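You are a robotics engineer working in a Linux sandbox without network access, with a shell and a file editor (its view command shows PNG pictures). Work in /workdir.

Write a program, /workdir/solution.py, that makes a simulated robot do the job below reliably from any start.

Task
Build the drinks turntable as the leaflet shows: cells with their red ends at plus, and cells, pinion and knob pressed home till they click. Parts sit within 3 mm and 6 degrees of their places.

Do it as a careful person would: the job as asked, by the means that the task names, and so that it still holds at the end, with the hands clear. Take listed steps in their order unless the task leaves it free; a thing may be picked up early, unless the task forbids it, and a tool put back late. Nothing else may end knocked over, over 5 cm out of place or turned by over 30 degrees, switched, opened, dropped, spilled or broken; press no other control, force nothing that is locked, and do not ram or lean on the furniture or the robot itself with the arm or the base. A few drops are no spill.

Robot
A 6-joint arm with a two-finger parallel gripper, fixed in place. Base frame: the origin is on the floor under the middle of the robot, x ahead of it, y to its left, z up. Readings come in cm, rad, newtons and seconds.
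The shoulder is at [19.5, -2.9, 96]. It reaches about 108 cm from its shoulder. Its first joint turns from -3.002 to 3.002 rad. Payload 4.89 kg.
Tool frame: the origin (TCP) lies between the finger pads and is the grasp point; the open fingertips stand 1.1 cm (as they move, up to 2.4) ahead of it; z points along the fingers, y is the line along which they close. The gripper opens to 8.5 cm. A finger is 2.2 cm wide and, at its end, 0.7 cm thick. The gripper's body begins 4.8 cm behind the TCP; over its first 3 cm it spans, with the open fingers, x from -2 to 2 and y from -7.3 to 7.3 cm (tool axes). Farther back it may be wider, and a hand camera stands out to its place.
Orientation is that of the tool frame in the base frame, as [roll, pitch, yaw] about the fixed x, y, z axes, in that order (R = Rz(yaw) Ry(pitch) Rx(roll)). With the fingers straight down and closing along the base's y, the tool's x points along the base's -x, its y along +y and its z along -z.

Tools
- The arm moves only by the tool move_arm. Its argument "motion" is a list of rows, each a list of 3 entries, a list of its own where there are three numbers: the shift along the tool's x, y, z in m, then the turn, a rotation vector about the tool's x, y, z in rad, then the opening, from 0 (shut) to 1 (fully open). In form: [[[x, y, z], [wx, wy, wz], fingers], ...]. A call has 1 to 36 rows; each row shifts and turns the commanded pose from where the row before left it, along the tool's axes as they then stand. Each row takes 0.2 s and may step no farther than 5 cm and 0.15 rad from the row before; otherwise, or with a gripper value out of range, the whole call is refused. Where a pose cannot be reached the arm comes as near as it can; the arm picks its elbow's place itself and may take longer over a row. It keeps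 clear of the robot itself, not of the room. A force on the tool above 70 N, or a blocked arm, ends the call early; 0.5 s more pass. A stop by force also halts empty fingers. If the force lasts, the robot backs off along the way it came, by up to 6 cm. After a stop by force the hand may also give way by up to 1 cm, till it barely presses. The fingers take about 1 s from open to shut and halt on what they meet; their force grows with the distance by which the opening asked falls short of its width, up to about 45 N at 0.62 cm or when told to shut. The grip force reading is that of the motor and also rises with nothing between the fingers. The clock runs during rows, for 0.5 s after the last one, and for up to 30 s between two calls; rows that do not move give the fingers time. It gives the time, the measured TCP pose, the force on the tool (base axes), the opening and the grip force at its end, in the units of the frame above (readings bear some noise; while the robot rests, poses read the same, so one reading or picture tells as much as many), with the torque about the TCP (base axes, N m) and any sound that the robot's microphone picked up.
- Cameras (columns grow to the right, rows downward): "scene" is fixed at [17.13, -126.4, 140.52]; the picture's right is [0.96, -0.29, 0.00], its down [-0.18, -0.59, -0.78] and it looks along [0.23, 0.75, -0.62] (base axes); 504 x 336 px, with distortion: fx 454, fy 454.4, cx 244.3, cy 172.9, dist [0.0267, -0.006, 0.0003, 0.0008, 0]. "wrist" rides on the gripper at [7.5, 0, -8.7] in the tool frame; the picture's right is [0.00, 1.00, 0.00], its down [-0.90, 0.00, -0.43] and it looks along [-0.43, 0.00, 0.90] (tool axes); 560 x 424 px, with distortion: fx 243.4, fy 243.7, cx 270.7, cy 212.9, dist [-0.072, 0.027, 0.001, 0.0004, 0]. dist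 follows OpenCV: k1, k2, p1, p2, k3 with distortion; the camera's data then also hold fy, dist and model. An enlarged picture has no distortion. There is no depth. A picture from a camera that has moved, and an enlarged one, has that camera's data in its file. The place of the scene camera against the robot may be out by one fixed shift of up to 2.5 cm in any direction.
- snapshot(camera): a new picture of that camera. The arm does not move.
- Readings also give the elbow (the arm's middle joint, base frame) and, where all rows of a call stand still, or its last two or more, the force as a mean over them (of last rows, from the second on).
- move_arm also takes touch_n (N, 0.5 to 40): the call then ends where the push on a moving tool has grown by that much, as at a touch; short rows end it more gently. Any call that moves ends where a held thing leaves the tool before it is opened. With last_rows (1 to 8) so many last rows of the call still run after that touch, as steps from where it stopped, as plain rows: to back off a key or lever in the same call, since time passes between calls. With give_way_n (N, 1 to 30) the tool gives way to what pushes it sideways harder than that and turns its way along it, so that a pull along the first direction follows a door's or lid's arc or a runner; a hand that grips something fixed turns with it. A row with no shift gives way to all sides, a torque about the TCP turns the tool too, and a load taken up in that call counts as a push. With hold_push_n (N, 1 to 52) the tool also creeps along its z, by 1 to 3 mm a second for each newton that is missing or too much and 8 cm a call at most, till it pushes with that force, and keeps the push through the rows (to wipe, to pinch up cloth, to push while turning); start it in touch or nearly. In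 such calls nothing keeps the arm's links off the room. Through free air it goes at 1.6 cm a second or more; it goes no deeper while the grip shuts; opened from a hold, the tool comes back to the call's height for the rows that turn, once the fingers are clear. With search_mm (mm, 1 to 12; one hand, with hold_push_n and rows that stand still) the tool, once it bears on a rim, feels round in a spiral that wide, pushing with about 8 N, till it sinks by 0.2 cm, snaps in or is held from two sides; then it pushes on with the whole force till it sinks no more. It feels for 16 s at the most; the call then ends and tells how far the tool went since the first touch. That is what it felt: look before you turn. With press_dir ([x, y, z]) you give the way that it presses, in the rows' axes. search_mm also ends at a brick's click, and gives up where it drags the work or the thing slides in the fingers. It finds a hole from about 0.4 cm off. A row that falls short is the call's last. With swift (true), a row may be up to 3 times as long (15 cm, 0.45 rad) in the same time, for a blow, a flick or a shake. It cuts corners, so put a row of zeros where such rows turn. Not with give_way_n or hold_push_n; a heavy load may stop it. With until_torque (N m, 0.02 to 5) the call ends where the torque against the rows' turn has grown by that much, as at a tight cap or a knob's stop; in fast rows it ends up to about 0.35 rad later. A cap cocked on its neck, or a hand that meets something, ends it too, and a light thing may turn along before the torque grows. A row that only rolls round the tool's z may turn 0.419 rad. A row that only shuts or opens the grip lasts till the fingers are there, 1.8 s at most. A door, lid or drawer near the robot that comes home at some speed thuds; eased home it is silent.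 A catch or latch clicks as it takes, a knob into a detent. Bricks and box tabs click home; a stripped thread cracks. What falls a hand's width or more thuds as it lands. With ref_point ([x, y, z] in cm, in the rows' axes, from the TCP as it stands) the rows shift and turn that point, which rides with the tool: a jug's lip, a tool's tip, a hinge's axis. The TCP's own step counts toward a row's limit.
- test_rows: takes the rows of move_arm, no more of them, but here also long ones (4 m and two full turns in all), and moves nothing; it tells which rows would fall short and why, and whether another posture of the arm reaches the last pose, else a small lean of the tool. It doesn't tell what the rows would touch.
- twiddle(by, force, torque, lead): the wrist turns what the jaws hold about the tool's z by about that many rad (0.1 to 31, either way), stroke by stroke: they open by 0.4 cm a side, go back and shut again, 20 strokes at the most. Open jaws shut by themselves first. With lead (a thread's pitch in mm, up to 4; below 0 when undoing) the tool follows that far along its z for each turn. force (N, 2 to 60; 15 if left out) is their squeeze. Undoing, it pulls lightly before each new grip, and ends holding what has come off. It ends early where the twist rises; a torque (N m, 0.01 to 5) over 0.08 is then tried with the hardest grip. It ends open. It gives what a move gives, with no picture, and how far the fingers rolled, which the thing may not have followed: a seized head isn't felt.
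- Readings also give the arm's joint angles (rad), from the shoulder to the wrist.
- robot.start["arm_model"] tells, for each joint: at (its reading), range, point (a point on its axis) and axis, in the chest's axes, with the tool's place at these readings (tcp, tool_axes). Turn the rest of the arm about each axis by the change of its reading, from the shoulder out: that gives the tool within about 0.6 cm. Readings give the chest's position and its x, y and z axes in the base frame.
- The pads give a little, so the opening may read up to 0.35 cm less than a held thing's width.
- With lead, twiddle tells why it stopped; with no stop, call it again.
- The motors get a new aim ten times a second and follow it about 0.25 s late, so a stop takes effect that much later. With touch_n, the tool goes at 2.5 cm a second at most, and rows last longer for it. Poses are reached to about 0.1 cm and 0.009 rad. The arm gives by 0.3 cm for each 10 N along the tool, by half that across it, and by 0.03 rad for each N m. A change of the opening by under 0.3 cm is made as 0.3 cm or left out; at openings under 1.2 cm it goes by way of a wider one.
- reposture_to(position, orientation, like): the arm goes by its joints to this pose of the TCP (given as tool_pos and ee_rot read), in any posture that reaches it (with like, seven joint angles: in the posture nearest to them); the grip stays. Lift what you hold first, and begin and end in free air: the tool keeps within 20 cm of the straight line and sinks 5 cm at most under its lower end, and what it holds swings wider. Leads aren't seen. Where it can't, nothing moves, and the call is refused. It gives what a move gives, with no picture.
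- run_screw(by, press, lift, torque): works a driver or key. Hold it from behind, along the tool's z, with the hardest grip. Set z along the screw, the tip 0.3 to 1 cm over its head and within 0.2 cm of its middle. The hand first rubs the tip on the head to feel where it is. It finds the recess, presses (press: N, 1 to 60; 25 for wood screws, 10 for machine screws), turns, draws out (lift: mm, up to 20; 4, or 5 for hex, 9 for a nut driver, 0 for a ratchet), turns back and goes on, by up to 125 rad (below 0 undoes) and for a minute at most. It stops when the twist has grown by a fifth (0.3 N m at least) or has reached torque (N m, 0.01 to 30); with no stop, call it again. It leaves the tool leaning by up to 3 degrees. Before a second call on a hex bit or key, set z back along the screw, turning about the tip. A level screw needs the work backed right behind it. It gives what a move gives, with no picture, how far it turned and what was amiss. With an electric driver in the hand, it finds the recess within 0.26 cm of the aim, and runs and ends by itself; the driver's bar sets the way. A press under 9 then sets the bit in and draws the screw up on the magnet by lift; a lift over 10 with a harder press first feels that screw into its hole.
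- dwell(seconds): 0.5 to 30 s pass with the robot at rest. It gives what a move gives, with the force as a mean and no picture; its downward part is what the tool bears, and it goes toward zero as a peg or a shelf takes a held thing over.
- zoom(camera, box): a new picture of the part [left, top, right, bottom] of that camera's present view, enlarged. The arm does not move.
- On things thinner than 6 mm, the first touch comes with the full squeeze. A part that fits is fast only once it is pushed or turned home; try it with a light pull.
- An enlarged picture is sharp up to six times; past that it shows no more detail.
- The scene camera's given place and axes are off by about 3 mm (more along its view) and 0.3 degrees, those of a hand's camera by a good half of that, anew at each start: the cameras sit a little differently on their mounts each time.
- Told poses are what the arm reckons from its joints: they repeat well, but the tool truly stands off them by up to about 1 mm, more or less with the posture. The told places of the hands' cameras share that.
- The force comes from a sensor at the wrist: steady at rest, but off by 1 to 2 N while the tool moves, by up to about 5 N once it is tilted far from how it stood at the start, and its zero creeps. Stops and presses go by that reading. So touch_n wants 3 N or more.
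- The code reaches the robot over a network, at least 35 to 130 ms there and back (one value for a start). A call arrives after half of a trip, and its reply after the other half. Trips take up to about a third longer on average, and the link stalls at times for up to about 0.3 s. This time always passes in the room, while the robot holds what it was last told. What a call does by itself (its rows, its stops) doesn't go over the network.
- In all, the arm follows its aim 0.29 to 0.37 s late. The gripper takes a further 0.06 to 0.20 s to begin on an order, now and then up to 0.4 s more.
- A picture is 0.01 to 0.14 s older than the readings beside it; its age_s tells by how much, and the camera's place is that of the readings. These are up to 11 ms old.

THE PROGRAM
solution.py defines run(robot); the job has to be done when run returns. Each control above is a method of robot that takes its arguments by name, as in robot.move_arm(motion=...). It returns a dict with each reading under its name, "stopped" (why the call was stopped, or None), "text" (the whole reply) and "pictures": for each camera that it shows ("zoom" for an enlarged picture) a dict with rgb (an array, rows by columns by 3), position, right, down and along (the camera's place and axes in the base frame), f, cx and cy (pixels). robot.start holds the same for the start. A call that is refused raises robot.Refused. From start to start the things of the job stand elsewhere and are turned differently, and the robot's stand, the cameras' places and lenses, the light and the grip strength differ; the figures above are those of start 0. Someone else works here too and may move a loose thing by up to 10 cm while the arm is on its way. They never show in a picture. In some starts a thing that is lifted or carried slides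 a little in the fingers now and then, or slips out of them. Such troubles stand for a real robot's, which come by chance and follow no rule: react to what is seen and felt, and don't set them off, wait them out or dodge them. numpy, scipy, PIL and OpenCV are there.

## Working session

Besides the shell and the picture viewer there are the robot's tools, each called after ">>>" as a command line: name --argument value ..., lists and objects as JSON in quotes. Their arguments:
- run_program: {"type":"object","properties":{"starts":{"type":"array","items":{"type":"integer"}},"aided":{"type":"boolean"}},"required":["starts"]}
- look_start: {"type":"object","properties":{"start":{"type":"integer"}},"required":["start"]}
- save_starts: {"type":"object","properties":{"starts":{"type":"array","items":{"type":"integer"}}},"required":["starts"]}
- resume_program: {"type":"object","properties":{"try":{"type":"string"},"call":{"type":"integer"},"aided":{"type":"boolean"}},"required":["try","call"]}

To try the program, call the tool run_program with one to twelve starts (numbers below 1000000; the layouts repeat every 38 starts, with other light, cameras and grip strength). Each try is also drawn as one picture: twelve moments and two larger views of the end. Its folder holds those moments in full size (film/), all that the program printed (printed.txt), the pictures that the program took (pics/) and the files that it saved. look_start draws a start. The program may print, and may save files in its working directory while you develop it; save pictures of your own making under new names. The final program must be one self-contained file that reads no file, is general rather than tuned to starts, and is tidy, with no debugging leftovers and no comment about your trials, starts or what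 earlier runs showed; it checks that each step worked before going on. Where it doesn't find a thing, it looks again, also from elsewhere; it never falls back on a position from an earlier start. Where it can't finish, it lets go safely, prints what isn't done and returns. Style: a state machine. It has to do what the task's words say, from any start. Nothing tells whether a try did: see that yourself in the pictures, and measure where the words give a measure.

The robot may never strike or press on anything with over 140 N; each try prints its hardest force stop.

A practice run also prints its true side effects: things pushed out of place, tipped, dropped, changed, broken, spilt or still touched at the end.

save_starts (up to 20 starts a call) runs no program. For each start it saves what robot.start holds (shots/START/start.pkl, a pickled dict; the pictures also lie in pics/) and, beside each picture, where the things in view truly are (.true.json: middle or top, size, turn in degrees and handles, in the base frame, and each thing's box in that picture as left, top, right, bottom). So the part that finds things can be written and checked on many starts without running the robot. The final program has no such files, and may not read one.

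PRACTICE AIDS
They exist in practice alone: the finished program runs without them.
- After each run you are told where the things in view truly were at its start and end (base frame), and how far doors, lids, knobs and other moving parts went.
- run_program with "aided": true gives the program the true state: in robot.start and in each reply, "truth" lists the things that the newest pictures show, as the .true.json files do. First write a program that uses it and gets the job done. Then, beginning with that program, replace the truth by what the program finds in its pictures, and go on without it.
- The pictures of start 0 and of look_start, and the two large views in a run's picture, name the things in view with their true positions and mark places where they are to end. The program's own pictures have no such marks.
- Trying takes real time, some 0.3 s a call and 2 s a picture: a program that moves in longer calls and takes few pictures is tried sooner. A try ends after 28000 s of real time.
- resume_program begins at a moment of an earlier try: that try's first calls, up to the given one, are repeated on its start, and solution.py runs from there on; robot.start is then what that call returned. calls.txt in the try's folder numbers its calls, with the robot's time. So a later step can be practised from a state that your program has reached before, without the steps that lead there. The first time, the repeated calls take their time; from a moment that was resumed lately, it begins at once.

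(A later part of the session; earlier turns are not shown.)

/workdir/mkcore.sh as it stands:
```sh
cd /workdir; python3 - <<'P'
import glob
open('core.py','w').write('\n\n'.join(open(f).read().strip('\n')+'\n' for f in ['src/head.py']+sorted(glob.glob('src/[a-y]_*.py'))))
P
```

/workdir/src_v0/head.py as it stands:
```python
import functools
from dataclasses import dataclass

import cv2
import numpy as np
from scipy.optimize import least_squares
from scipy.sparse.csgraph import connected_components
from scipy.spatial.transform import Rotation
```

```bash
            tilted = fit_shape([view], shape, fit.pose, freedoms(np.eye(3), [y]), 0.1)
            fit = tilted if tilted.support > fit.support + 0.1 else fit
        if fit.support < 0.65:
            pads = view.tool([0, 0, tip_reach(self.kind.width) - 0.5])
            guesses = [expected.turned(pitch * y, pads).shifted(slide * z)
                       for pitch in (0, 0.15, -0.15, 0.3, -0.3) for slide in (0, 0.3, 0.6, -0.3)]
            free = freedoms(np.eye(3), [x, y] if self.kind is PLATTER else [y])
            fit = max([fit] + [fit_shape([view], shape, pose, free, 0.25) for pose in guesses],
                      key=lambda fit: fit.support)
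        was, self.held = self.held, view.tool.inverse() @ fit.pose
        log('in hand', self.held.p.round(3), self.held.axis.round(3), 'was', was.p.round(3), round(fit.support, 2), fit.count)
        keep('hand', self.kind.name, view, fit.pose, view.tool @ was)
        if fit.support < 0.45:
            self.held = was
            raise Setback('the part does not show in the fingers as it should')

    def confirm_base(self):
        """With the part over its seat, sharpens the base's pose. Tells whether it is where it was."""
        if self.kind is PLATTER:
            return True
        if self.kind is KNOB:
            shaft = self.base @ Pose(KNOB_SEAT)
            view = self.eyes.enlarged(shaft.p + 0.5 * UP, 2.0)
            pose = slide_outline(view, KNOB_SHAFT_SHAPE.outline, [shaft], 0.3)[0]
            fit = fit_shape([view], KNOB_SHAFT_SHAPE, pose, SHIFTING, 0.1)
            shift = fit.pose.p - shaft.p
        else:
            view = self.eyes.enlarged(self.seat.p, 8.0)
            reach = 0.25 * view.scale_at(self.seat.p)
            fit = fit_outline([view], lambda *_: marks_outline(), self.base, SHIFTING, [reach, reach / 2, 3, 2], 1.5)
            shift = fit.pose.p - self.base.p
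        log('confirm', shift.round(3), round(fit.support, 2), fit.count)
        keep('confirm', self.kind.name, view, fit.pose)
        if fit.support > GOOD_FIT:
            self.base = self.base.shifted(shift)
        return fit.support > GOOD_FIT or fit.count == 0

    def seated_pose(self, step, views):
        """The pose, in the base's frame, in which views show a step's part in its seat, or None."""
        seat, shape = self.base @ step.seat, step.kind.shape
        fit = fit_shape(views, shape, seat, freedoms(np.eye(3), across(seat.axis)), 0.25)
        miss = np.linalg.norm(fit.pose(shape.middle) - seat(shape.middle))
        tilt = angle_between(fit.pose.axis, seat.axis)
        log('seated', step.kind.name, self.base.inverse()(fit.pose.p).round(2), 'miss %.2f tilt %.1f' % (miss, np.degrees(tilt)), round(fit.support, 2), fit.count)
        keep('seated', step.kind.name, views, fit.pose, seat)
        good = fit.support > GOOD_FIT and miss < SEAT_TOLERANCE + (step.kind is PLATTER) and tilt < TILT_TOLERANCE
        return self.base.inverse() @ fit.pose if good and step.kind.right_way_round(views[0], fit.pose) else None

    # ------------------------------------------------------------ choosing a grasp

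    def strain(self, things, tool, opening, height):
        """How awkward a tool pose is that the hand comes down to from a height; inf if it won't do."""
        if not self.kinematics.can_reach(tool) or not self.kinematics.can_reach(tool.shifted(height * UP), 0.6):
            return np.inf
        room = clearance(things, tool, opening)
        roll = abs(self.kinematics.solve(tool)[2])
        lean = angle_between(tool.axis, -UP)
        return np.inf if room < 0 else 2 * max(0.0, 1 - room / 0.6) ** 2 + 6 * lean + 0.03 * roll ** 2

    def best_place(self, things, held, start):
        """The least awkward tool pose (strain, pose) that seats a part held so, coming from start."""
        kind, heading = self.kind, self.kinematics.split(start)[1]
        return min(((self.strain(things, place, kind.width + 0.8, kind.entry + 1)
                     + 0.2 / kind.pace * abs(self.kinematics.split(place)[1] - heading), place)
                    for place in kind.places(held, self.seat)), key=lambda item: item[0])

    def best_grasp(self, part):
        """The tool pose and opening with which the part can be both taken and seated most easily."""
        kind, things = self.kind, self.things()
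        options = sorted(((self.strain(things, grasp, kind.width + gap, 0) + (gap < 1) * 0.3, grasp, kind.width + gap)
                          for grasp in kind.grasps(part) for gap in ((1.0,) if kind is PLATTER else (1.3, 0.7))),
                         key=lambda item: item[0])
        best = (np.inf, None, None)
        for strain, grasp, opening in options:
            if strain >= best[0] - 0.1:
                break
            strain += self.best_place(things, kind.held_by(grasp, part), grasp)[0]
            best = min(best, (strain, grasp, opening), key=lambda item: item[0])
        if best[1] is None:
            raise Setback('there is no room or reach to take the part and seat it')
        log('grasp', round(best[0], 2), best[1].p.round(1), best[1].axis.round(2), best[2])
        return best[1:]

    # ------------------------------------------------------------ pushing

    def push_down(self, floor, limit):
        """Lowers the tool in small steps, giving way to side forces, till it pushes with limit(gap).

        floor: the tool's height with the part home. Returns the gap that is left to it.
        """
        arm, zero = self.arm, self.arm.force
        for _ in range(60):
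            gap, push = arm.pose.p[2] - floor, arm.force - zero
            if abs(push).max() > 2: log('   gap %.2f' % gap, push.round(1), arm.clicks)
            if push[2] > limit(gap) or gap < -0.35:
                break
            side = np.sign(push[:2]) * np.maximum(np.abs(push[:2]) - 1, 0)
            arm.nudge(np.r_[np.clip(0.012 * side, -0.06, 0.06), -0.18 if push[2] < FIRM_FORCE else -0.25])
        arm.nudge((arm.pose.p[2] - arm.aim.p[2]) * UP * (push[2] > 3))
        return gap

    def let_go(self):
        self.arm.set_fingers(max(self.kind.width + 0.8, 1.3))
        self.held = None
        self.arm.rise(3)

    # ------------------------------------------------------------ the states

    def find_base(self):
        for guess in self.base_guesses():
            self.look_from(guess, 40)
            view = self.eyes.whole()
            for rough in base_candidates(view, grid(guess, 16, 0.4).reshape(-1, 3), 0.4)[:2]:
                fit = fit_outline([view], base_silhouette, rough, SLIDING, [6, 4, 2, 2])
                if fit.support < 0.4:
                    continue
                known, self.base = self.base, fit.pose
                if self.sight_base():
                    return State.CHECK if self.calibrated else State.CALIBRATE
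                self.base = known
        raise Setback('the base is nowhere to be seen')

    def calibrate(self):
        sightings = []
        for swivel, slant in ((0, 0), (0, 0.5), (2.1, 0), (-2.1, 0), (0, -0.25)):
            view = self.sight_marks(swivel, slant)
            if view is None:
                raise Setback('the base\'s marks do not show')
            sightings.append((view, self.base))
        self.base, miss = self.eyes.calibrate(sightings)
        log('calibrated', self.base.p.round(2), np.degrees(self.base.heading).round(1), self.eyes.seat.p.round(2), round(miss, 2))
        if miss > 1.0:
            raise Setback('the views of the base do not agree')
        self.calibrated = True
        return State.SURVEY

    def survey(self):
        centre = self.base.p - DECK_HEIGHT * UP
        inward = self.kinematics.towards_robot(centre) + 0.6 * self.step.setbacks
        ahead, aside = level(inward), level(inward + np.pi / 2)
        views, raised = [], []
        for along in (-15, 2, 19):
            trio = []
            for shift in (0 * ahead, 5 * aside, 5 * ahead):
                self.look_from(centre + along * ahead + shift, 45, aside=0.25)
                trio.append(self.eyes.whole())
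            raised.append(raised_points(trio[0], trio[1:], self.table))
            views += trio[:2]
        raised = np.vstack(raised)
        raised = raised[np.hypot(*(raised - centre)[:, :2].T) > DECK_RADIUS + 1]
        self.slopes = find_slopes(raised, self.table)
        self.fixtures = with_margin(np.vstack([raised[raised[:, 2] > self.table + 5]]
                                              + [slope.points() for slope in self.slopes]), 0.8)
        self.update_loose(views, centre, SEARCH_RADIUS + 4 * self.step.setbacks)
        log('survey', [(s.frame.p.round(0), s.low.round(0), s.high.round(0)) for s in self.slopes], [(s.kind.name, round(s.score, 2)) for s in self.loose if s.score > 0.45])
        keep('survey', '', views, raised)
        return State.FIND_PART

    def find_part(self):
        shape = self.kind.shape
        for _ in range(6):
            if not self.candidates():
                break
            self.target = self.candidates()[0]
            aimed = self.target.pose(shape.middle)
            self.look_from(aimed, max(21, 3.1 * shape.radius), aside=0.1)
            ground = self.base.p[2] if self.on_base(aimed) else self.table
            self.update_loose([self.eyes.whole()], np.r_[aimed[:2], ground], shape.size + 13)
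            near = [spot for spot in self.candidates() if flat_distance(spot.pose.p, aimed) < 2]
            if near:
                self.target = near[0]
                fit = self.identify(self.target)
                if fit:
                    self.target.pose = fit.pose
                    return State.GRASP
                self.loose.remove(self.target)
        raise Setback('the part is not where it was looked for')

    def grasp(self):
        arm, kind, shape, rough = self.arm, self.kind, self.kind.shape, self.target.pose
        grasp, arm.width = self.best_grasp(rough)
        self.travel(grasp.shifted(3 * UP))
        view = self.eyes.whole() if kind is PLATTER else self.eyes.enlarged(rough(shape.middle), shape.size + 0.8)
        turns = across(rough.axis) if isinstance(kind, Lying) else []
        last = fit_shape([view], shape, rough, freedoms(np.eye(3)[:2], turns), 0.35)
        fit = fit_shape([self.target_view, view], shape, rough.towards(last.pose, 0.5), freedoms(np.eye(3), turns), 0.3)
        log('hover', last.pose.p.round(2), round(last.support, 2), fit.pose.p.round(2), fit.pose.axis.round(3), round(fit.support, 2))
        keep('hover', kind.name, [self.target_view, view], fit.pose)
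        if fit.support < GOOD_FIT or last.support < 0.35:
            raise Setback('the part no longer lies where it was seen')
        part = self.target.pose = fit.pose
        grasp = grasp.turned(swing(rough.axis, part.axis), rough.p).shifted(part.p - rough.p)
        arm.close_in(grasp, 2.9, 2.0)
        on_floor = kind is PLATTER
        touched = arm.feel_down(arm.pose.p[2] - grasp.p[2] + 0.5 * on_floor)
        short = arm.pose.p[2] - grasp.p[2]
        log('down', touched, (arm.pose.p - grasp.p).round(2))
        if touched and short > 0.3:
            raise Setback('the fingers met something on their way down')
        if touched and not on_floor:
            arm.nudge(0.12 * UP)
        arm.set_fingers(0)
        log('grip', arm.opening, arm.reading['grip_force'])
        if not kind.holds(arm.opening):
            raise Setback(f'the fingers shut to {arm.opening:.1f} cm')
        self.held, self.picked_at = kind.held_by(arm.pose, part), arm.pose
        self.loose.remove(self.target)
        arm.rise(1.5, step=0.3)
        return State.CARRY

    def carry(self):
        kind = self.kind
        if kind is PLATTER:
            self.measure_in_hand()
        strain, place = self.best_place(self.things(), self.held, self.arm.aim)
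        if np.isinf(strain):
            raise Setback('there is no room or reach to seat the part as it is held')
        self.travel(place.shifted((kind.entry + (2.4 if kind is KNOB else 1.0)) * UP))
        if not self.confirm_base():
            return State.CARRY if self.sight_base() and self.tally() else State.SET_DOWN
        return State.INSERT

    def tally(self):
        self.step.setbacks += 1
        return self.step.setbacks < MOST_SETBACKS

    def insert(self):
        arm, step, kind = self.arm, self.step, self.kind
        self.measure_in_hand()
        place = kind.aligned(arm.aim.R, self.held, self.seat)
        mate = self.steps[self.steps.index(step) - 1]
        if kind.shape.teeth and mate.kind.shape.teeth:
            spin = meshing_turn(kind.shape, place @ self.held, mate.kind.shape, self.base @ mate.seen)
            place = place.turned(spin * UP, self.seat.p)
        arm.move(place.shifted((kind.entry + 0.9) * UP), step=1)
        arm.close_in(place, kind.entry + 0.75, kind.entry + 0.15)
        log('entry', (arm.pose.p - place.p).round(2), place.axis.round(2))
        clicks = arm.clicks

        def limit(gap):
            if gap > kind.catch or not kind.clicks:
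                return FEELING_FORCE
            return FIRM_FORCE if arm.clicks > clicks else GRIPPED_FORCE

        gap = self.push_down(place.p[2], limit)
        step.clicked = arm.clicks > clicks
        log('inserted', round(gap, 2), step.clicked)
        if gap > kind.catch:
            raise Setback(f'the part stops {gap:.1f} cm above its seat')
        self.let_go()
        return State.PRESS if kind.clicks and not step.clicked else State.CHECK

    def press(self):
        """Presses the part home with the shut fingertips."""
        arm, kind, seat = self.arm, self.kind, self.seat
        top = seat.p + UP * (kind.shape.radius if isinstance(kind, Lying) else kind.shape.top)
        tool = Pose(top - arm.aim.axis * tip_reach(0), arm.aim.R)
        tool = self.kinematics.leaned(tool, top, 1.0)
        arm.move(tool.shifted(2.5 * UP))
        arm.set_fingers(0)
        arm.close_in(tool, 2.0, kind.catch + 0.3)
        clicks = arm.clicks
        gap = self.push_down(tool.p[2], lambda _: FIRM_FORCE if arm.clicks > clicks else PRESSING_FORCE)
        self.step.clicked = arm.clicks > clicks or abs(gap) < 0.2
        log('pressed', round(gap, 2), arm.clicks > clicks)
        arm.rise(3)
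        return State.CHECK

    def check(self):
        """Looks whether the part at hand sits in its seat; before the platter, whether all others do."""
        step = self.step
        if not self.sight_base():
            return State.FIND_BASE if self.tally() else State.FINISH
        last_open = self.steps[(self.steps.index(step) + 1) % len(self.steps)].kind is PLATTER
        checked = [other for other in self.steps if other is step or last_open and other.seen is not None]
        centre = np.mean([self.base(other.seat(other.kind.shape.middle)) for other in checked], axis=0)
        views = {other: [] for other in checked}
        for slant in (0, 0.4):
            self.look_from(centre, max(23, 3.2 * step.kind.shape.radius), slant=slant, aside=0.1)
            for other in checked:
                shape = other.kind.shape
                views[other].append(self.eyes.enlarged(self.base(other.seat(shape.middle)), shape.size + 0.6))
        for other in checked:
            other.seen = self.seated_pose(other, views[other])
        if step.seen is not None and step.kind.clicks and not step.clicked:
            step.seen = None
            return State.PRESS if self.tally() else State.FINISH
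        if all(other.seen is not None for other in self.steps):
            return State.FINISH
        if any(other.seen is None for other in checked):
            self.step.clicked = False
            self.look_from(self.base.p, 30, aside=0.1)
            view = self.eyes.whole()
            self.update_loose([view], self.base.p, 18)
            self.update_loose([view], self.base.p - DECK_HEIGHT * UP, 24)
            if not self.tally():
                return State.FINISH
        return State.FIND_PART if self.candidates() else State.SURVEY

    def recover(self):
        arm = self.arm
        if self.held is not None and not self.kind.holds(arm.opening):
            self.held = None
        if self.held is None:
            arm.set_fingers(max(arm.opening, self.kind.width + 0.8))
        arm.rise(2)
        if self.held is not None:
            return State.SET_DOWN if self.step.setbacks % 3 == 0 or self.step.setbacks > MOST_SETBACKS else State.CARRY
        if self.step.setbacks > MOST_SETBACKS:
            return State.FINISH
        if not self.calibrated:
            return State.FIND_BASE
        return State.SURVEY if self.slopes is None else State.CHECK

    def set_down(self):
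        """Puts the held part back where it was taken from, to begin again."""
        self.travel(self.picked_at.shifted(1.5 * UP))
        self.arm.feel_down(2.0, touch=5)
        self.loose.append(Spot(self.kind, self.arm.pose @ self.held, 1.0))
        self.let_go()
        return State.FINISH if self.step.setbacks > MOST_SETBACKS else State.CHECK

    def finish(self):
        self.arm.width = FULL_OPENING
        self.arm.move(self.arm.aim.at_height(max(self.arm.aim.p[2], self.table + 25)))
        return State.DONE


def run(robot):
    Builder(robot).run()
P
cat > dev_tail.py <<'P'


# ---- development only
import pickle as _pickle, time as _time
_LOG = open('log.txt', 'w'); _KEEP = []; _B = []
def log(*a):
    import builtins
    builtins.print('%6.1f' % (_B[0].arm.reading['time_s'] if _B else 0), *a, file=_LOG, flush=True)
_print = print
def print(*a):
    _print(*a); log('!!', *a)
def _cv(x):
    if isinstance(x, View): return ('View', {k: _cv(v) for k, v in x.__dict__.items() if k not in ('tones', 'brightness', 'smooth')})
    if isinstance(x, Pose): return ('Pose', x.p, x.R)
    if isinstance(x, dict): return {k: _cv(v) for k, v in x.items()}
    if isinstance(x, (list, tuple)): return [_cv(v) for v in x]
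    return x
def keep(*a): _KEEP.append(_cv(list(a)))
def run(robot):
    b = Builder(robot); _B.append(b)
    try: b.run()
    finally: _pickle.dump(_KEEP, open('save.pkl', 'wb'))
P
cat > mk.sh <<'P'
cd /workdir; sh mkcore.sh; cat core.py dev_tail.py > solution.py; python3 -m pyflakes solution.py 2>/dev/null; python3 -c "import ast;ast.parse(open('solution.py').read())"
P
sh mk.sh; wc -l solution.py
```

```text
1906 solution.py
```

>>> run_program --starts '[0]'

```text
start 0: the program ran to its end; ended at 724 s after 561 calls; force stops 0; side effects: none; picture: runs/019_start0/film.png
truly, at the start (base frame, cm): turntable base middle [50.9, -58.7, 76.4], turned -87.0 degrees; large gear middle [32.5, -43.5, 75.2], turned -51.0 degrees; blue gear middle [28.0, -56.3, 75.0], turned -25.0 degrees; orange roller middle [42.3, -42.7, 75.5], turned 178.0 degrees; orange roller middle [47.8, -42.9, 75.5], turned -2.0 degrees; orange roller middle [53.5, -43.2, 75.5], turned 178.0 degrees; orange roller middle [59.1, -43.4, 75.5], turned 178.0 degrees; turntable platter middle [47.1, -83.2, 75.6], turned 177.0 degrees; brass pinion middle [34.7, -55.2, 75.0], turned -37.0 degrees; speed knob middle [30.2, -63.3, 75.0], turned 110.0 degrees; battery cell middle [41.1, -37.8, 75.2], turned 175.0 degrees; battery cell middle [50.3, -35.5, 75.2], turned 4.0 degrees
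truly, at the end (base frame, cm): turntable base middle [50.9, -58.7, 76.4], turned -87.0 degrees; turntable platter middle [53.5, -58.6, 79.4], turned -177.0 degrees; speed knob middle [41.6, -59.2, 77.8], turned 154.0 degrees; parts board middle [50.8, -39.0, 74.3], turned -92.0 degrees; leaflet middle [77.2, -62.1, 87.3], turned -91.0 degrees; carton inner wall middle [41.5, -22.9, 74.1], turned to 0.0 degrees (shut 90.0, open 0.0)
truly, parts that move: carton inner wall turns from 90 (shut) to 0 (open) degrees: 0 at the start, 0 to 0 on the way, 0 at the end; carton wall top turns from 90 (shut) to 0 (open) degrees: 0 at the start, 0 to 0 on the way, 0 at the end; carton right front ear turns from 90 (shut) to 0 (open) degrees: 0 at the start, 0 to 0 on the way, 0 at the end; carton front wall turns from 90 (shut) to 0 (open) degrees: -0 at the start, -0 to -0 on the way, -0 at the end; carton left front ear turns from 90 (shut) to 0 (open) degrees: 0 at the start, 0 to 0 on the way, 0 at the end
platter, find part: the part is not where it was looked for
platter, find part: the part is not where it was looked for
The turntable is built.
```

```bash
cd /workdir; ls; ls src; wc -l src/*.py; cat mk.sh; cat runs/019_start0/log.txt | head -150
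```

```text
core.py
dev_tail.py
devtools.py
exp2.py
exp_common.py
lib0.py
mk.sh
mkcore.sh
mont.py
pics
runs
shots
solution.py
src
src_v0
start0
stitch.py
t_find.py
t_room.py
tmp
tri.py
a_geometry.py
b_arm.py
c_view.py
d_base.py
e_shapes.py
f_eyes.py
g_finder.py
h_room.py
head.py
i_parts.py
j_builder.py
  110 src/a_geometry.py
  176 src/b_arm.py
  238 src/c_view.py
  152 src/d_base.py
  148 src/e_shapes.py
  105 src/f_eyes.py
  106 src/g_finder.py
   99 src/h_room.py
   21 src/head.py
  161 src/i_parts.py
  548 src/j_builder.py
 1864 total
cd /workdir; sh mkcore.sh; cat core.py dev_tail.py > solution.py; python3 -m pyflakes solution.py 2>/dev/null; python3 -c "import ast;ast.parse(open('solution.py').read())"
  30.8 calibrated [ 53.56 -58.53  76.83] -86.6 [ 7.71  0.01 -8.79] 0.35
  51.6 survey [(array([ 67., -57.,  74.]), array([-19.,   0.]), array([28., 33.]))] [('cell', 0.82), ('cell', 0.82), ('brass pinion', 0.69), ('blue gear', 0.86), ('large gear', 0.78), ('roller', 0.79), ('roller', 0.78), ('roller', 0.78), ('roller', 0.78), ('platter', 0.72), ('knob', 0.93)]
  59.4 identify cell [ 41.1 -37.7  75.1] 0.87 (array([ 41.19, -37.78,  75.06]), 0.87, 173)
  59.4 grasp 0.32 [ 41.2 -37.8  77. ] [-0.  0. -1.] 2.75
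  66.1 hover [ 41.1  -37.82  75.06] 0.84 [ 41.17 -37.83  75.18] [-0.997  0.079  0.021] 0.76
  73.5 down False [-0.05  0.    0.05]
  75.3 grip 1.4 44.8
  81.8 confirm [-0.02   0.037  0.   ] 0.97 59
  81.8 in hand [-0.038  0.018  2.069] [-1.     0.005 -0.004] was [4.300e-02 1.000e-03 2.029e+00] 0.74 102
  87.9 entry [ 0.06 -0.08  1.43] [ 0.  0. -1.]
  94.7    gap 0.53 [ 0.3 -0.1  3.4] 0
  95.8    gap 0.41 [ 0.1 -0.1  4.9] 0
  97.0    gap 0.17 [ 0.3 -0.3  3.3] 0
  98.2    gap 0.12 [-0.3  0.6  6.3] 0
  99.4    gap 0.01 [-0.5  1.2  8.2] 1
 100.5    gap -0.00 [-1.2  2.1 10.2] 1
 101.7    gap -0.01 [-2.3  3.8 14. ] 1
 102.8    gap -0.04 [-2.8  2.2 17. ] 1
 103.9 inserted -0.04 True
 113.8 seated cell [-0.03  4.72  1.12] miss 0.08 tilt 0.6 0.95 335
 116.8 identify cell [ 50.3 -35.4  75. ] 0.87 (array([ 50.29, -35.45,  75.08]), 0.85, 171)
 116.8 grasp 0.21 [ 50.3 -35.4  77.1] [ 0.  0. -1.] 2.75
 121.7 hover [ 50.34 -35.44  75.08] 0.93 [ 50.3  -35.44  75.16] [0.998 0.065 0.018] 0.99
 129.1 down False [-0.02  0.01 -0.01]
 130.9 grip 1.4 45.4
 137.2 confirm [-0.007 -0.029  0.   ] 0.9 58
 137.2 in hand [-0.029  0.013  1.99 ] [-1.    -0.002  0.001] was [-0.017 -0.005  1.985] 0.83 104
 143.3 entry [-0.08  0.05  1.48] [-0. -0. -1.]
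 149.1    gap 0.64 [ 0.2 -0.7  2.1] 1
 150.3    gap 0.57 [0.2 0.4 4.4] 1
 151.4    gap 0.52 [-0.6  1.7  7.1] 1
 152.5    gap 0.25 [ 1.7 -0.5  4.3] 1
 153.7    gap 0.21 [-1.   1.3  6.8] 1
 154.8    gap 0.03 [-0.4  1.   7.2] 2
 155.9    gap 0.02 [ 1.4  1.1 11. ] 2
 157.1    gap 0.01 [ 0.9  2.2 14.9] 2
 158.2 inserted 0.01 True
 168.2 seated cell [ 0.03 -4.69  1.06] miss 0.04 tilt 0.4 0.98 334
 171.1 identify brass pinion [ 34.6 -55.1  74.1] 0.72 (array([ 34.71, -55.24,  73.96]), 0.93, 222)
 171.1 grasp 0.0 [ 34.7 -55.2  77.4] [ 0.  0. -1.] 2.7
 175.3 hover [ 34.7  -55.26  73.96] 0.97 [ 34.7  -55.23  74.01] [0. 0. 1.] 0.99
 182.6 down False [ 0.   -0.01 -0.04]
 184.3 grip 1.32 44.3
 189.6 confirm [-0.029 -0.021  0.   ] 0.98 90
 189.6 in hand [-0.016  0.018  3.413] [ 0.004 -0.005 -1.   ] was [-0.015  0.011  3.389] 0.89 122
 195.6 entry [0.03 0.05 1.36] [-0.01  0.   -1.  ]
 204.7    gap 0.10 [-0.1  0.   4.5] 2
 205.8    gap 0.10 [0.7 0.1 7.9] 2
 207.0    gap 0.09 [-0.6 -0.4  9.6] 2
 208.1    gap 0.11 [ 0.7  0.7 13.2] 2
 209.2    gap 0.10 [-0.4  0.9 16.6] 2
 210.4    gap 0.00 [-0.6  2.4 19.1] 3
 211.5 inserted 0.0 True
 221.3 seated brass pinion [6.02 0.01 0.05] miss 0.05 tilt 0.3 0.97 436
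 224.6 identify blue gear [ 27.8 -56.3  74. ] 0.59 (array([ 28.05, -56.34,  74.  ]), 0.98, 257)
 224.6 grasp 0.11 [ 28.  -56.3  77.4] [ 0.  0. -1.] 2.8
 228.8 hover [ 28.02 -56.35  74.  ] 0.95 [ 28.04 -56.33  74.03] [0. 0. 1.] 0.98
 236.3 down False [ 0.01 -0.02  0.03]
 238.1 grip 1.48 44.9
 243.5 confirm [ 0.034 -0.013  0.   ] 0.99 116
 243.5 in hand [0.016 0.008 3.47 ] [-0.002  0.001 -1.   ] was [ 0.025 -0.015  3.459] 0.86 159
 249.8 entry [0.08 0.03 1.57] [ 0. -0. -1.]
 260.0    gap 0.00 [0.3 0.  2.4] 3
 261.1    gap 0.00 [0.4 0.4 4.9] 3
 262.2    gap 0.00 [0.  1.8 9. ] 3
 263.4 inserted 0.0 False
 273.6 seated blue gear [3.49 0.03 0.07] miss 0.08 tilt 0.1 0.98 523
 276.7 identify large gear [ 32.4 -43.5  74. ] 0.89 (array([ 32.5 , -43.44,  74.01]), 0.9, 366)
 276.7 grasp 0.0 [ 32.5 -43.4  77.5] [ 0.  0. -1.] 3.3
 280.5 hover [ 32.51 -43.45  74.01] 0.9 [ 32.5  -43.44  74.02] [0. 0. 1.] 0.93
 287.8 down False [ 0.01 -0.09  0.05]
 289.5 grip 1.99 45.2
 294.9 confirm [-0.012  0.006  0.   ] 1.0 116
 294.9 in hand [0.07  0.011 3.53 ] [-0.002 -0.    -1.   ] was [0.094 0.019 3.558] 0.76 279
 301.1 entry [0.02 0.08 2.12] [ 0. -0. -1.]
 314.8    gap 0.03 [0.3 0.1 2.4] 3
 315.9    gap 0.03 [0.1 0.9 4.8] 3
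 317.1    gap 0.03 [-0.6  2.   9.5] 3
 318.2 inserted 0.03 False
 327.4 seated large gear [-0.05  0.04  0.03] miss 0.06 tilt 0.0 0.9 751
 330.1 identify roller [ 48.1 -43.   75.4] 0.89 (array([ 47.82, -42.9 ,  75.62]), 0.9, 115)
 330.1 grasp 0.67 [ 47.8 -43.2  77.5] [ 0.  0. -1.] 2.8
 335.4 hover [ 47.81 -42.88  75.62] 0.87 [ 47.81 -42.9   75.57] [0.04  0.999 0.002] 0.97
 342.8 down False [ 0.03 -0.06  0.01]
 344.6 grip 2.07 44.8
 349.9 confirm [0.007 0.018 0.   ] 1.0 58
 349.9 in hand [0.331 0.009 1.908] [1.    0.    0.003] was [0.35  0.045 1.913] 0.91 76
 355.9 entry [ 0.   -0.01  1.69] [-0.  0. -1.]
 367.2    gap -0.03 [-0.2  0.   2.1] 3
 368.4    gap -0.03 [-0.6  1.   4. ] 3
 369.5    gap -0.03 [-1.   0.8  7.3] 3
 370.6 inserted -0.03 False
 380.6 seated roller [4.82 4.77 1.59] miss 0.05 tilt 0.2 0.93 228
 383.3 identify roller [ 53.8 -43.3  75.4] 0.89 (array([ 53.37, -43.15,  75.59]), 0.87, 117)
 383.3 grasp 0.41 [ 53.4 -42.8  77.4] [ 0.  0. -1.] 3.4000000000000004
 388.6 hover [ 53.38 -43.12  75.59] 0.91 [ 53.38 -43.16  75.53] [0.041 0.999 0.005] 0.97
 396.1 down False [ 0.06  0.03 -0.09]
 397.8 grip 2.07 45.3
 402.9 confirm [-0.007  0.028  0.   ] 1.0 26
 402.9 in hand [-0.351  0.008  1.725] [1.    0.007 0.002] was [-0.384 -0.066  1.772] 0.85 75
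 409.1 entry [-0.02 -0.04  1.64] [ 0.  0. -1.]
 420.4    gap -0.00 [-0.7  0.8  3.5] 3
 421.5    gap -0.00 [-1.2  1.1  6. ] 3
 422.7    gap -0.00 [-2.1  2.1  9.8] 3
 423.8 inserted -0.0 False
 435.0 seated roller [-4.83  4.78  1.6 ] miss 0.03 tilt 0.1 0.95 242
 437.9 identify roller [ 59.3 -43.4  75.4] 0.84 (array([ 58.95, -43.31,  75.54]), 0.96, 117)
 437.9 grasp 0.38 [ 59.  -43.   77.4] [ 0.  0. -1.] 3.4000000000000004
 443.7 hover [ 58.98 -43.37  75.54] 0.89 [ 58.96 -43.31  75.63] [ 0.046  0.999 -0.004] 0.98
 451.1 down False [0.   0.   0.01]
 452.9 grip 2.07 44.8
 458.1 confirm [ 0.017 -0.013  0.   ] 0.97 32
 458.1 in hand [-0.388  0.009  1.908] [ 1.    -0.001  0.   ] was [-0.353 -0.016  1.873] 0.92 74
 464.2 entry [-0.   -0.05  1.69] [ 0.  0. -1.]
 475.5    gap 0.02 [-0.2  0.5  3.1] 3
 476.7    gap 0.01 [-0.4  1.9  7.1] 3
 477.8 inserted 0.01 False
 487.4 seated roller [-4.71 -4.79  1.58] miss 0.10 tilt 0.4 0.94 229
 490.1 identify roller [ 42.1 -42.8  75.4] 0.89 (array([ 42.35, -42.69,  75.6 ]), 0.8, 118)
 490.1 grasp 0.39 [ 42.3 -43.   77.5] [ 0.  0. -1.] 3.4000000000000004
 494.9 hover [ 42.32 -42.66  75.6 ] 0.84 [ 42.33 -42.69  75.54] [0.043 0.999 0.003] 0.95
 502.3 down False [0.01 0.   0.02]
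 504.0 grip 2.07 45.3
 509.3 confirm [-0.013  0.008  0.   ] 1.0 58
 509.3 in hand [0.329 0.009 1.846] [ 1.    -0.002 -0.003] was [ 0.35  -0.01   1.867] 0.92 77
 515.4 entry [ 0.   -0.    1.69] [-0. -0. -1.]
 527.8    gap 0.00 [-0.6  0.6  5.7] 3
 529.0    gap 0.00 [-1.7  1.7 10.1] 3
 530.1 inserted 0.0 False
 542.0 seated cell [-0.01  4.73  1.06] miss 0.03 tilt 1.2 0.97 333
 542.0 seated cell [-0.   -4.69  1.05] miss 0.01 tilt 1.6 0.97 333
 542.0 seated brass pinion [5.97 0.02 0.07] miss 0.08 tilt 0.3 0.97 434
 542.0 seated blue gear [3.47 0.05 0.02] miss 0.06 tilt 0.2 0.97 520
 542.0 seated large gear [-0.04  0.04  0.01] miss 0.06 tilt 0.1 0.92 744
 542.0 seated roller [4.8  4.79 1.62] miss 0.03 tilt 0.2 0.89 222
 542.0 seated roller [-4.83  4.79  1.59] miss 0.03 tilt 0.1 0.9 230
 542.0 seated roller [-4.75 -4.77  1.59] miss 0.07 tilt 0.3 0.95 232
 542.0 seated roller [ 4.81 -4.79  1.57] miss 0.04 tilt 0.2 0.88 225
 546.4 identify platter [ 47.  -83.1  74. ] 0.82 (array([ 47.1 , -83.17,  74.04]), 0.96, 450)
 546.4 grasp 0.01 [ 38.4 -84.7  78.5] [ 0.  0. -1.] 1.34
 551.4 hover [ 47.07 -83.16  74.04] 0.82 [ 47.1  -83.16  74.02] [0. 0. 1.] 0.9
 559.3 down True [-0.04 -0.03 -0.03]
 560.8 grip 0.31 40.5
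 563.0 in hand [0.239 8.747 4.699] [ 0.007  0.025 -1.   ] was [0.056 8.892 4.388] 0.84 267
 569.3 in hand [0.257 8.716 4.697] [ 0.009  0.034 -0.999] was [0.239 8.747 4.699] 0.79 268
 575.3 entry [0.01 0.09 2.65] [ 0.03  0.02 -1.  ]
 588.8    gap 0.51 [0.2 0.4 2.4] 3
 590.0    gap 0.46 [-0.7 -0.4  5.3] 3
 591.1    gap 0.38 [-0.6  0.4  8.9] 3
 592.2 inserted 0.38 False
```

```bash
cd /workdir; cat src/head.py src/a_geometry.py src/b_arm.py
```

```text
"""Builds the drinks turntable in the leaflet's order: cells, gears, rollers, platter, knob.

The hand's camera finds the base and the parts and fits their outlines. Each part is measured
again in the fingers, lowered into its seat by feel, pressed till it clicks where it has to,
and checked by sight before the next one. Builder, at the end, is the state machine.
"""
import copy
import enum
import functools
import itertools
from dataclasses import dataclass

import cv2
import numpy as np
from scipy.optimize import least_squares
from scipy.sparse.csgraph import connected_components
from scipy.spatial.transform import Rotation


class Setback(Exception):
    """A step did not work out. The message tells what was seen or felt."""
# ---------------------------------------------------------------- geometry (cm, rad)

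UP = np.array([0.0, 0.0, 1.0])


def unit(v):
    v = np.asarray(v, float)
    return v / np.linalg.norm(v, axis=-1, keepdims=True)


def wrap(angle):
    return (angle + np.pi) % (2 * np.pi) - np.pi


def level(heading):
    """The horizontal unit vector of a heading."""
    return np.array([np.cos(heading), np.sin(heading), 0.0])


def heading_of(v):
    return float(np.arctan2(v[1], v[0]))


def turn(rotvec):
    return Rotation.from_rotvec(rotvec).as_matrix()


def rotvec_of(matrix):
    return Rotation.from_matrix(matrix).as_rotvec()


def angle_between(a, b):
    return float(np.arctan2(np.linalg.norm(np.cross(a, b)), np.dot(a, b)))


def swing(a, b):
    """The rotation vector of the shortest turn that takes direction a to direction b."""
    axis = np.cross(a, b)
    if np.linalg.norm(axis) < 1e-9:
        return np.zeros(3) if np.dot(a, b) > 0 else np.pi * across(a)[0]
    return unit(axis) * angle_between(a, b)


def across(axis):
    """Two unit vectors that make a right-handed frame with the axis."""
    e1 = unit(np.cross(np.eye(3)[np.argmin(np.abs(axis))], axis))
    return e1, np.cross(axis, e1)


def flat_distance(a, b):
    return float(np.hypot(a[0] - b[0], a[1] - b[1]))


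def headings(count):
    return np.arange(count) * 2 * np.pi / count


def hand_down(heading, pitch=0.0):
    """Tool axes with the fingers down and the camera towards the heading.

    A positive pitch leans the fingertips towards the camera's side.
    """
    x = level(heading)
    return np.column_stack([x, np.cross(-UP, x), -UP]) @ turn([0, pitch, 0])


class Pose:
    """A place p with axes R (its columns)."""

    def __init__(self, p, R=None):
        self.p = np.array(p, float)
        self.R = np.eye(3) if R is None else np.array(R, float)

    def __call__(self, points):
        return np.asarray(points, float) @ self.R.T + self.p

    def __matmul__(self, other):
        return Pose(self(other.p), self.R @ other.R)

    def inverse(self):
        return Pose(-self.R.T @ self.p, self.R.T)

    def shifted(self, shift):
        return Pose(self.p + shift, self.R)

    def turned(self, rotvec, pivot):
        rotation = turn(rotvec)
        return Pose(pivot + rotation @ (self.p - pivot), rotation @ self.R)

    def towards(self, other, share):
        return Pose(self.p + share * (other.p - self.p), self.R @ turn(share * rotvec_of(self.R.T @ other.R)))

    def angle_to(self, other):
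        return float(np.linalg.norm(rotvec_of(self.R.T @ other.R)))

    def at_height(self, z):
        return Pose([self.p[0], self.p[1], z], self.R)

    @property
    def axis(self):
        return self.R[:, 2]

    @property
    def heading(self):
        return heading_of(self.R[:, 0])


def along_axis(p, axis):
    """A pose whose z lies along the axis."""
    return Pose(p, turn(swing(UP, unit(axis))))
# ---------------------------------------------------------------- the arm

FULL_OPENING = 8.5
FINGER_HALF_WIDTH = 1.1
LEAST_STRETCH = 23.0


def tip_reach(opening):
    """How far the fingertips stand ahead of the TCP at this opening."""
    return float(np.interp(opening, [0, 1.2, 2.4, 3.5, 5.0, 7.0, 8.5],
                           [2.41, 2.44, 2.39, 2.30, 2.09, 1.63, 1.08]))


def hand_boxes(opening):
    """The low and the high corners, in tool axes, of boxes round the gripper and its fingers."""
    tip, gap = tip_reach(opening), opening / 2
    boxes = [([-3.8, -7.3, -16], [3.8, 7.3, -7.8]), ([-2, -7.3, -7.8], [2, 7.3, -4.8])]
    for x, inner, outer, front, back in ((FINGER_HALF_WIDTH + 0.03, -0.01, 0.8, 0.03, -3.9),
                                         (0.8, 0.7, 1.7, -0.9, -3.9), (2, 0.3, 3.2, -3.7, -7.4)):
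        for side in (1, -1):
            y = sorted([side * (gap + inner), side * (gap + outer)])
            boxes.append(([-x, y[0], tip + back], [x, y[1], tip + front]))
    return np.array(boxes, float)


class Kinematics:
    """Tells which tool poses the arm can take with its wrist pointing down."""

    def __init__(self, start):
        model = start['arm_model']
        point, axis = np.array(model['point']), np.array(model['axis'])
        tool_z = np.array(model['tool_axes'][2])

        def in_plane(v):
            return np.linalg.norm(v - axis[1] * (v @ axis[1]))

        self.origin = point[0] + start['chest position']
        self.span = in_plane(point[3] - point[1]) + in_plane(point[4] - point[3])
        self.side = (point[5] - point[0]) @ axis[1]
        self.wrist = abs((point[6] - point[5]) @ axis[5])
        self.hand = (np.array(model['tcp']) - point[5]) @ tool_z
        self.roll_limit = model['range'][6][1]

    def solve(self, pose):
        """The arm's stretch (cm), the heading of its plane and the last joint's angle."""
        centre = pose.p - self.hand * pose.axis - self.origin
        radius = max(np.hypot(*centre[:2]), self.side + 1)
        plane = heading_of(centre) - np.arcsin(self.side / radius)
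        normal = level(plane + np.pi / 2)
        inward = unit(np.cross(normal, pose.axis))
        stretch = np.linalg.norm(centre + self.wrist * inward - self.side * normal)
        x = pose.R[:, 0]
        roll = np.arctan2(np.cross(inward, x) @ pose.axis, inward @ x)
        return stretch, plane, roll

    def can_reach(self, pose, spare=1.0):
        stretch, _, roll = self.solve(pose)
        return LEAST_STRETCH + spare < stretch < self.span - spare and abs(roll) < self.roll_limit - spare / 4

    def towards_robot(self, point):
        """The heading at which the last joint stands in the middle of its range."""
        return self.solve(Pose(point, hand_down(0)))[1] + np.pi

    def leaned(self, pose, pivot, spare):
        """The pose, leaned about the pivot just enough for the arm to stretch to it."""
        stretch, plane, _ = self.solve(pose)
        axis = level(plane + np.pi / 2) * (1 if stretch < self.span / 2 else -1)
        for lean in np.arange(0, 0.9, 0.01):
            tried = pose.turned(lean * axis, pivot)
            if LEAST_STRETCH + spare < self.solve(tried)[0] < self.span - spare:
                break
        return tried

    def split(self, pose):
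        """A tool's axes as a lean and a heading that is unwrapped like the last joint."""
        lean = swing(-UP, pose.axis)
        heading = heading_of(turn(-lean) @ pose.R[:, 0])
        _, plane, roll = self.solve(pose)
        middle = plane + np.pi - roll
        return lean, middle + wrap(heading - middle)

    def line(self, start, goal, step=4.0):
        """Poses on the straight line from start to goal that the arm can take."""
        lean0, heading0 = self.split(start)
        lean1, heading1 = self.split(goal)
        angle = abs(heading1 - heading0) + np.linalg.norm(lean1 - lean0)
        count = int(np.ceil(max(np.linalg.norm(goal.p - start.p), 30 * angle, 1e-6) / step))
        poses = [Pose(start.p + t * (goal.p - start.p),
                      turn(lean0 + t * (lean1 - lean0)) @ hand_down(heading0 + t * (heading1 - heading0)))
                 for t in np.arange(1, count + 1) / count]
        return [self.leaned(pose, pose.p, 0.5) for pose in poses]


class Arm:
    """Moves the tool to poses in the base frame and keeps the latest readings.

    aim is the pose that the robot was last told to take, width the opening asked of it.
    """

    def __init__(self, robot):
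        self.robot = robot
        self.kinematics = Kinematics(robot.start)
        self.reading = robot.start
        self.aim = self.pose
        self.width = FULL_OPENING
        self.clicks = 0

    @property
    def pose(self):
        axes = Rotation.from_euler('xyz', self.reading['ee_rot']).as_matrix()
        return Pose(self.reading['tool_pos'], axes)

    @property
    def force(self):
        return np.array(self.reading['contact_force'], float)

    @property
    def opening(self):
        return self.reading['opening']

    def follow(self, poses, touch=None):
        """Sends the poses as rows. With touch (N), tells whether the tool met something."""
        if not all(self.kinematics.can_reach(pose, 0.1) for pose in poses):
            raise Setback('the way leads out of the arm\'s reach')
        way = [self.aim]
        for pose in poses:
            last = way[-1]
            count = 1 + int(max(np.linalg.norm(pose.p - last.p) / 4.9, last.angle_to(pose) / 0.145))
            way += [last.towards(pose, k / count) for k in range(1, count + 1)]
        fingers = float(np.clip(self.width / FULL_OPENING, 0, 1))
        for first in range(0, len(way) - 1, 36):
            part = way[first:first + 37]
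            steps = [a.inverse() @ b for a, b in zip(part, part[1:])]
            rows = [[(s.p / 100).tolist(), rotvec_of(s.R).tolist(), fingers] for s in steps]
            self.reading = self.robot.move_arm(motion=rows, **({'touch_n': touch} if touch else {}))
            self.aim = part[-1]
            self.clicks += sum(line.startswith('heard') and ('snap' in line or 'click' in line)
                               for line in self.reading['text'].splitlines())
            give = 1 + 0.07 * np.linalg.norm(self.force)
            astray = np.linalg.norm(self.pose.p - self.aim.p) > give or self.pose.angle_to(self.aim) > 0.05 * give
            if self.reading['stopped'] or astray:
                self.aim = self.pose
                if touch and self.reading['stopped']:
                    return True
                raise Setback(self.reading['stopped'] or 'the arm fell short of its aim')
        return False

    def move(self, *goals, step=4.0):
        """Moves through free air and comes to rest."""
        poses = [self.aim]
        for goal in goals:
            poses += self.kinematics.line(poses[-1], goal, step)
        self.follow(poses[1:] + [poses[-1]] * 2)
        self.aim = self.aim.towards(self.pose, 0.3)

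    def rise(self, height, step=1.5):
        self.move(self.aim.shifted(height * UP), step=step)

    def nudge(self, shift, spin=(0, 0, 0)):
        self.follow([Pose(self.aim.p + shift, turn(spin) @ self.aim.R)] * 2)

    def close_in(self, goal, start, stop):
        """Comes down from start to stop cm over the goal, steering out what the joints lag by."""
        count = 4
        for height in np.linspace(start, stop, count):
            miss = goal.p + height * UP - self.pose.p
            self.nudge(miss * [0.8, 0.8, 1], 0.5 * rotvec_of(goal.R @ self.pose.R.T))

    def feel_down(self, depth, touch=4.0):
        """Goes down slowly by depth or till the tool meets something; tells whether it did."""
        count = int(depth / 0.22) + 1
        return self.follow([self.aim.shifted(-depth * k / count * UP) for k in range(1, count + 1)], touch)

    def set_fingers(self, width):
        self.width = width
        self.follow([self.aim] * 2)
```

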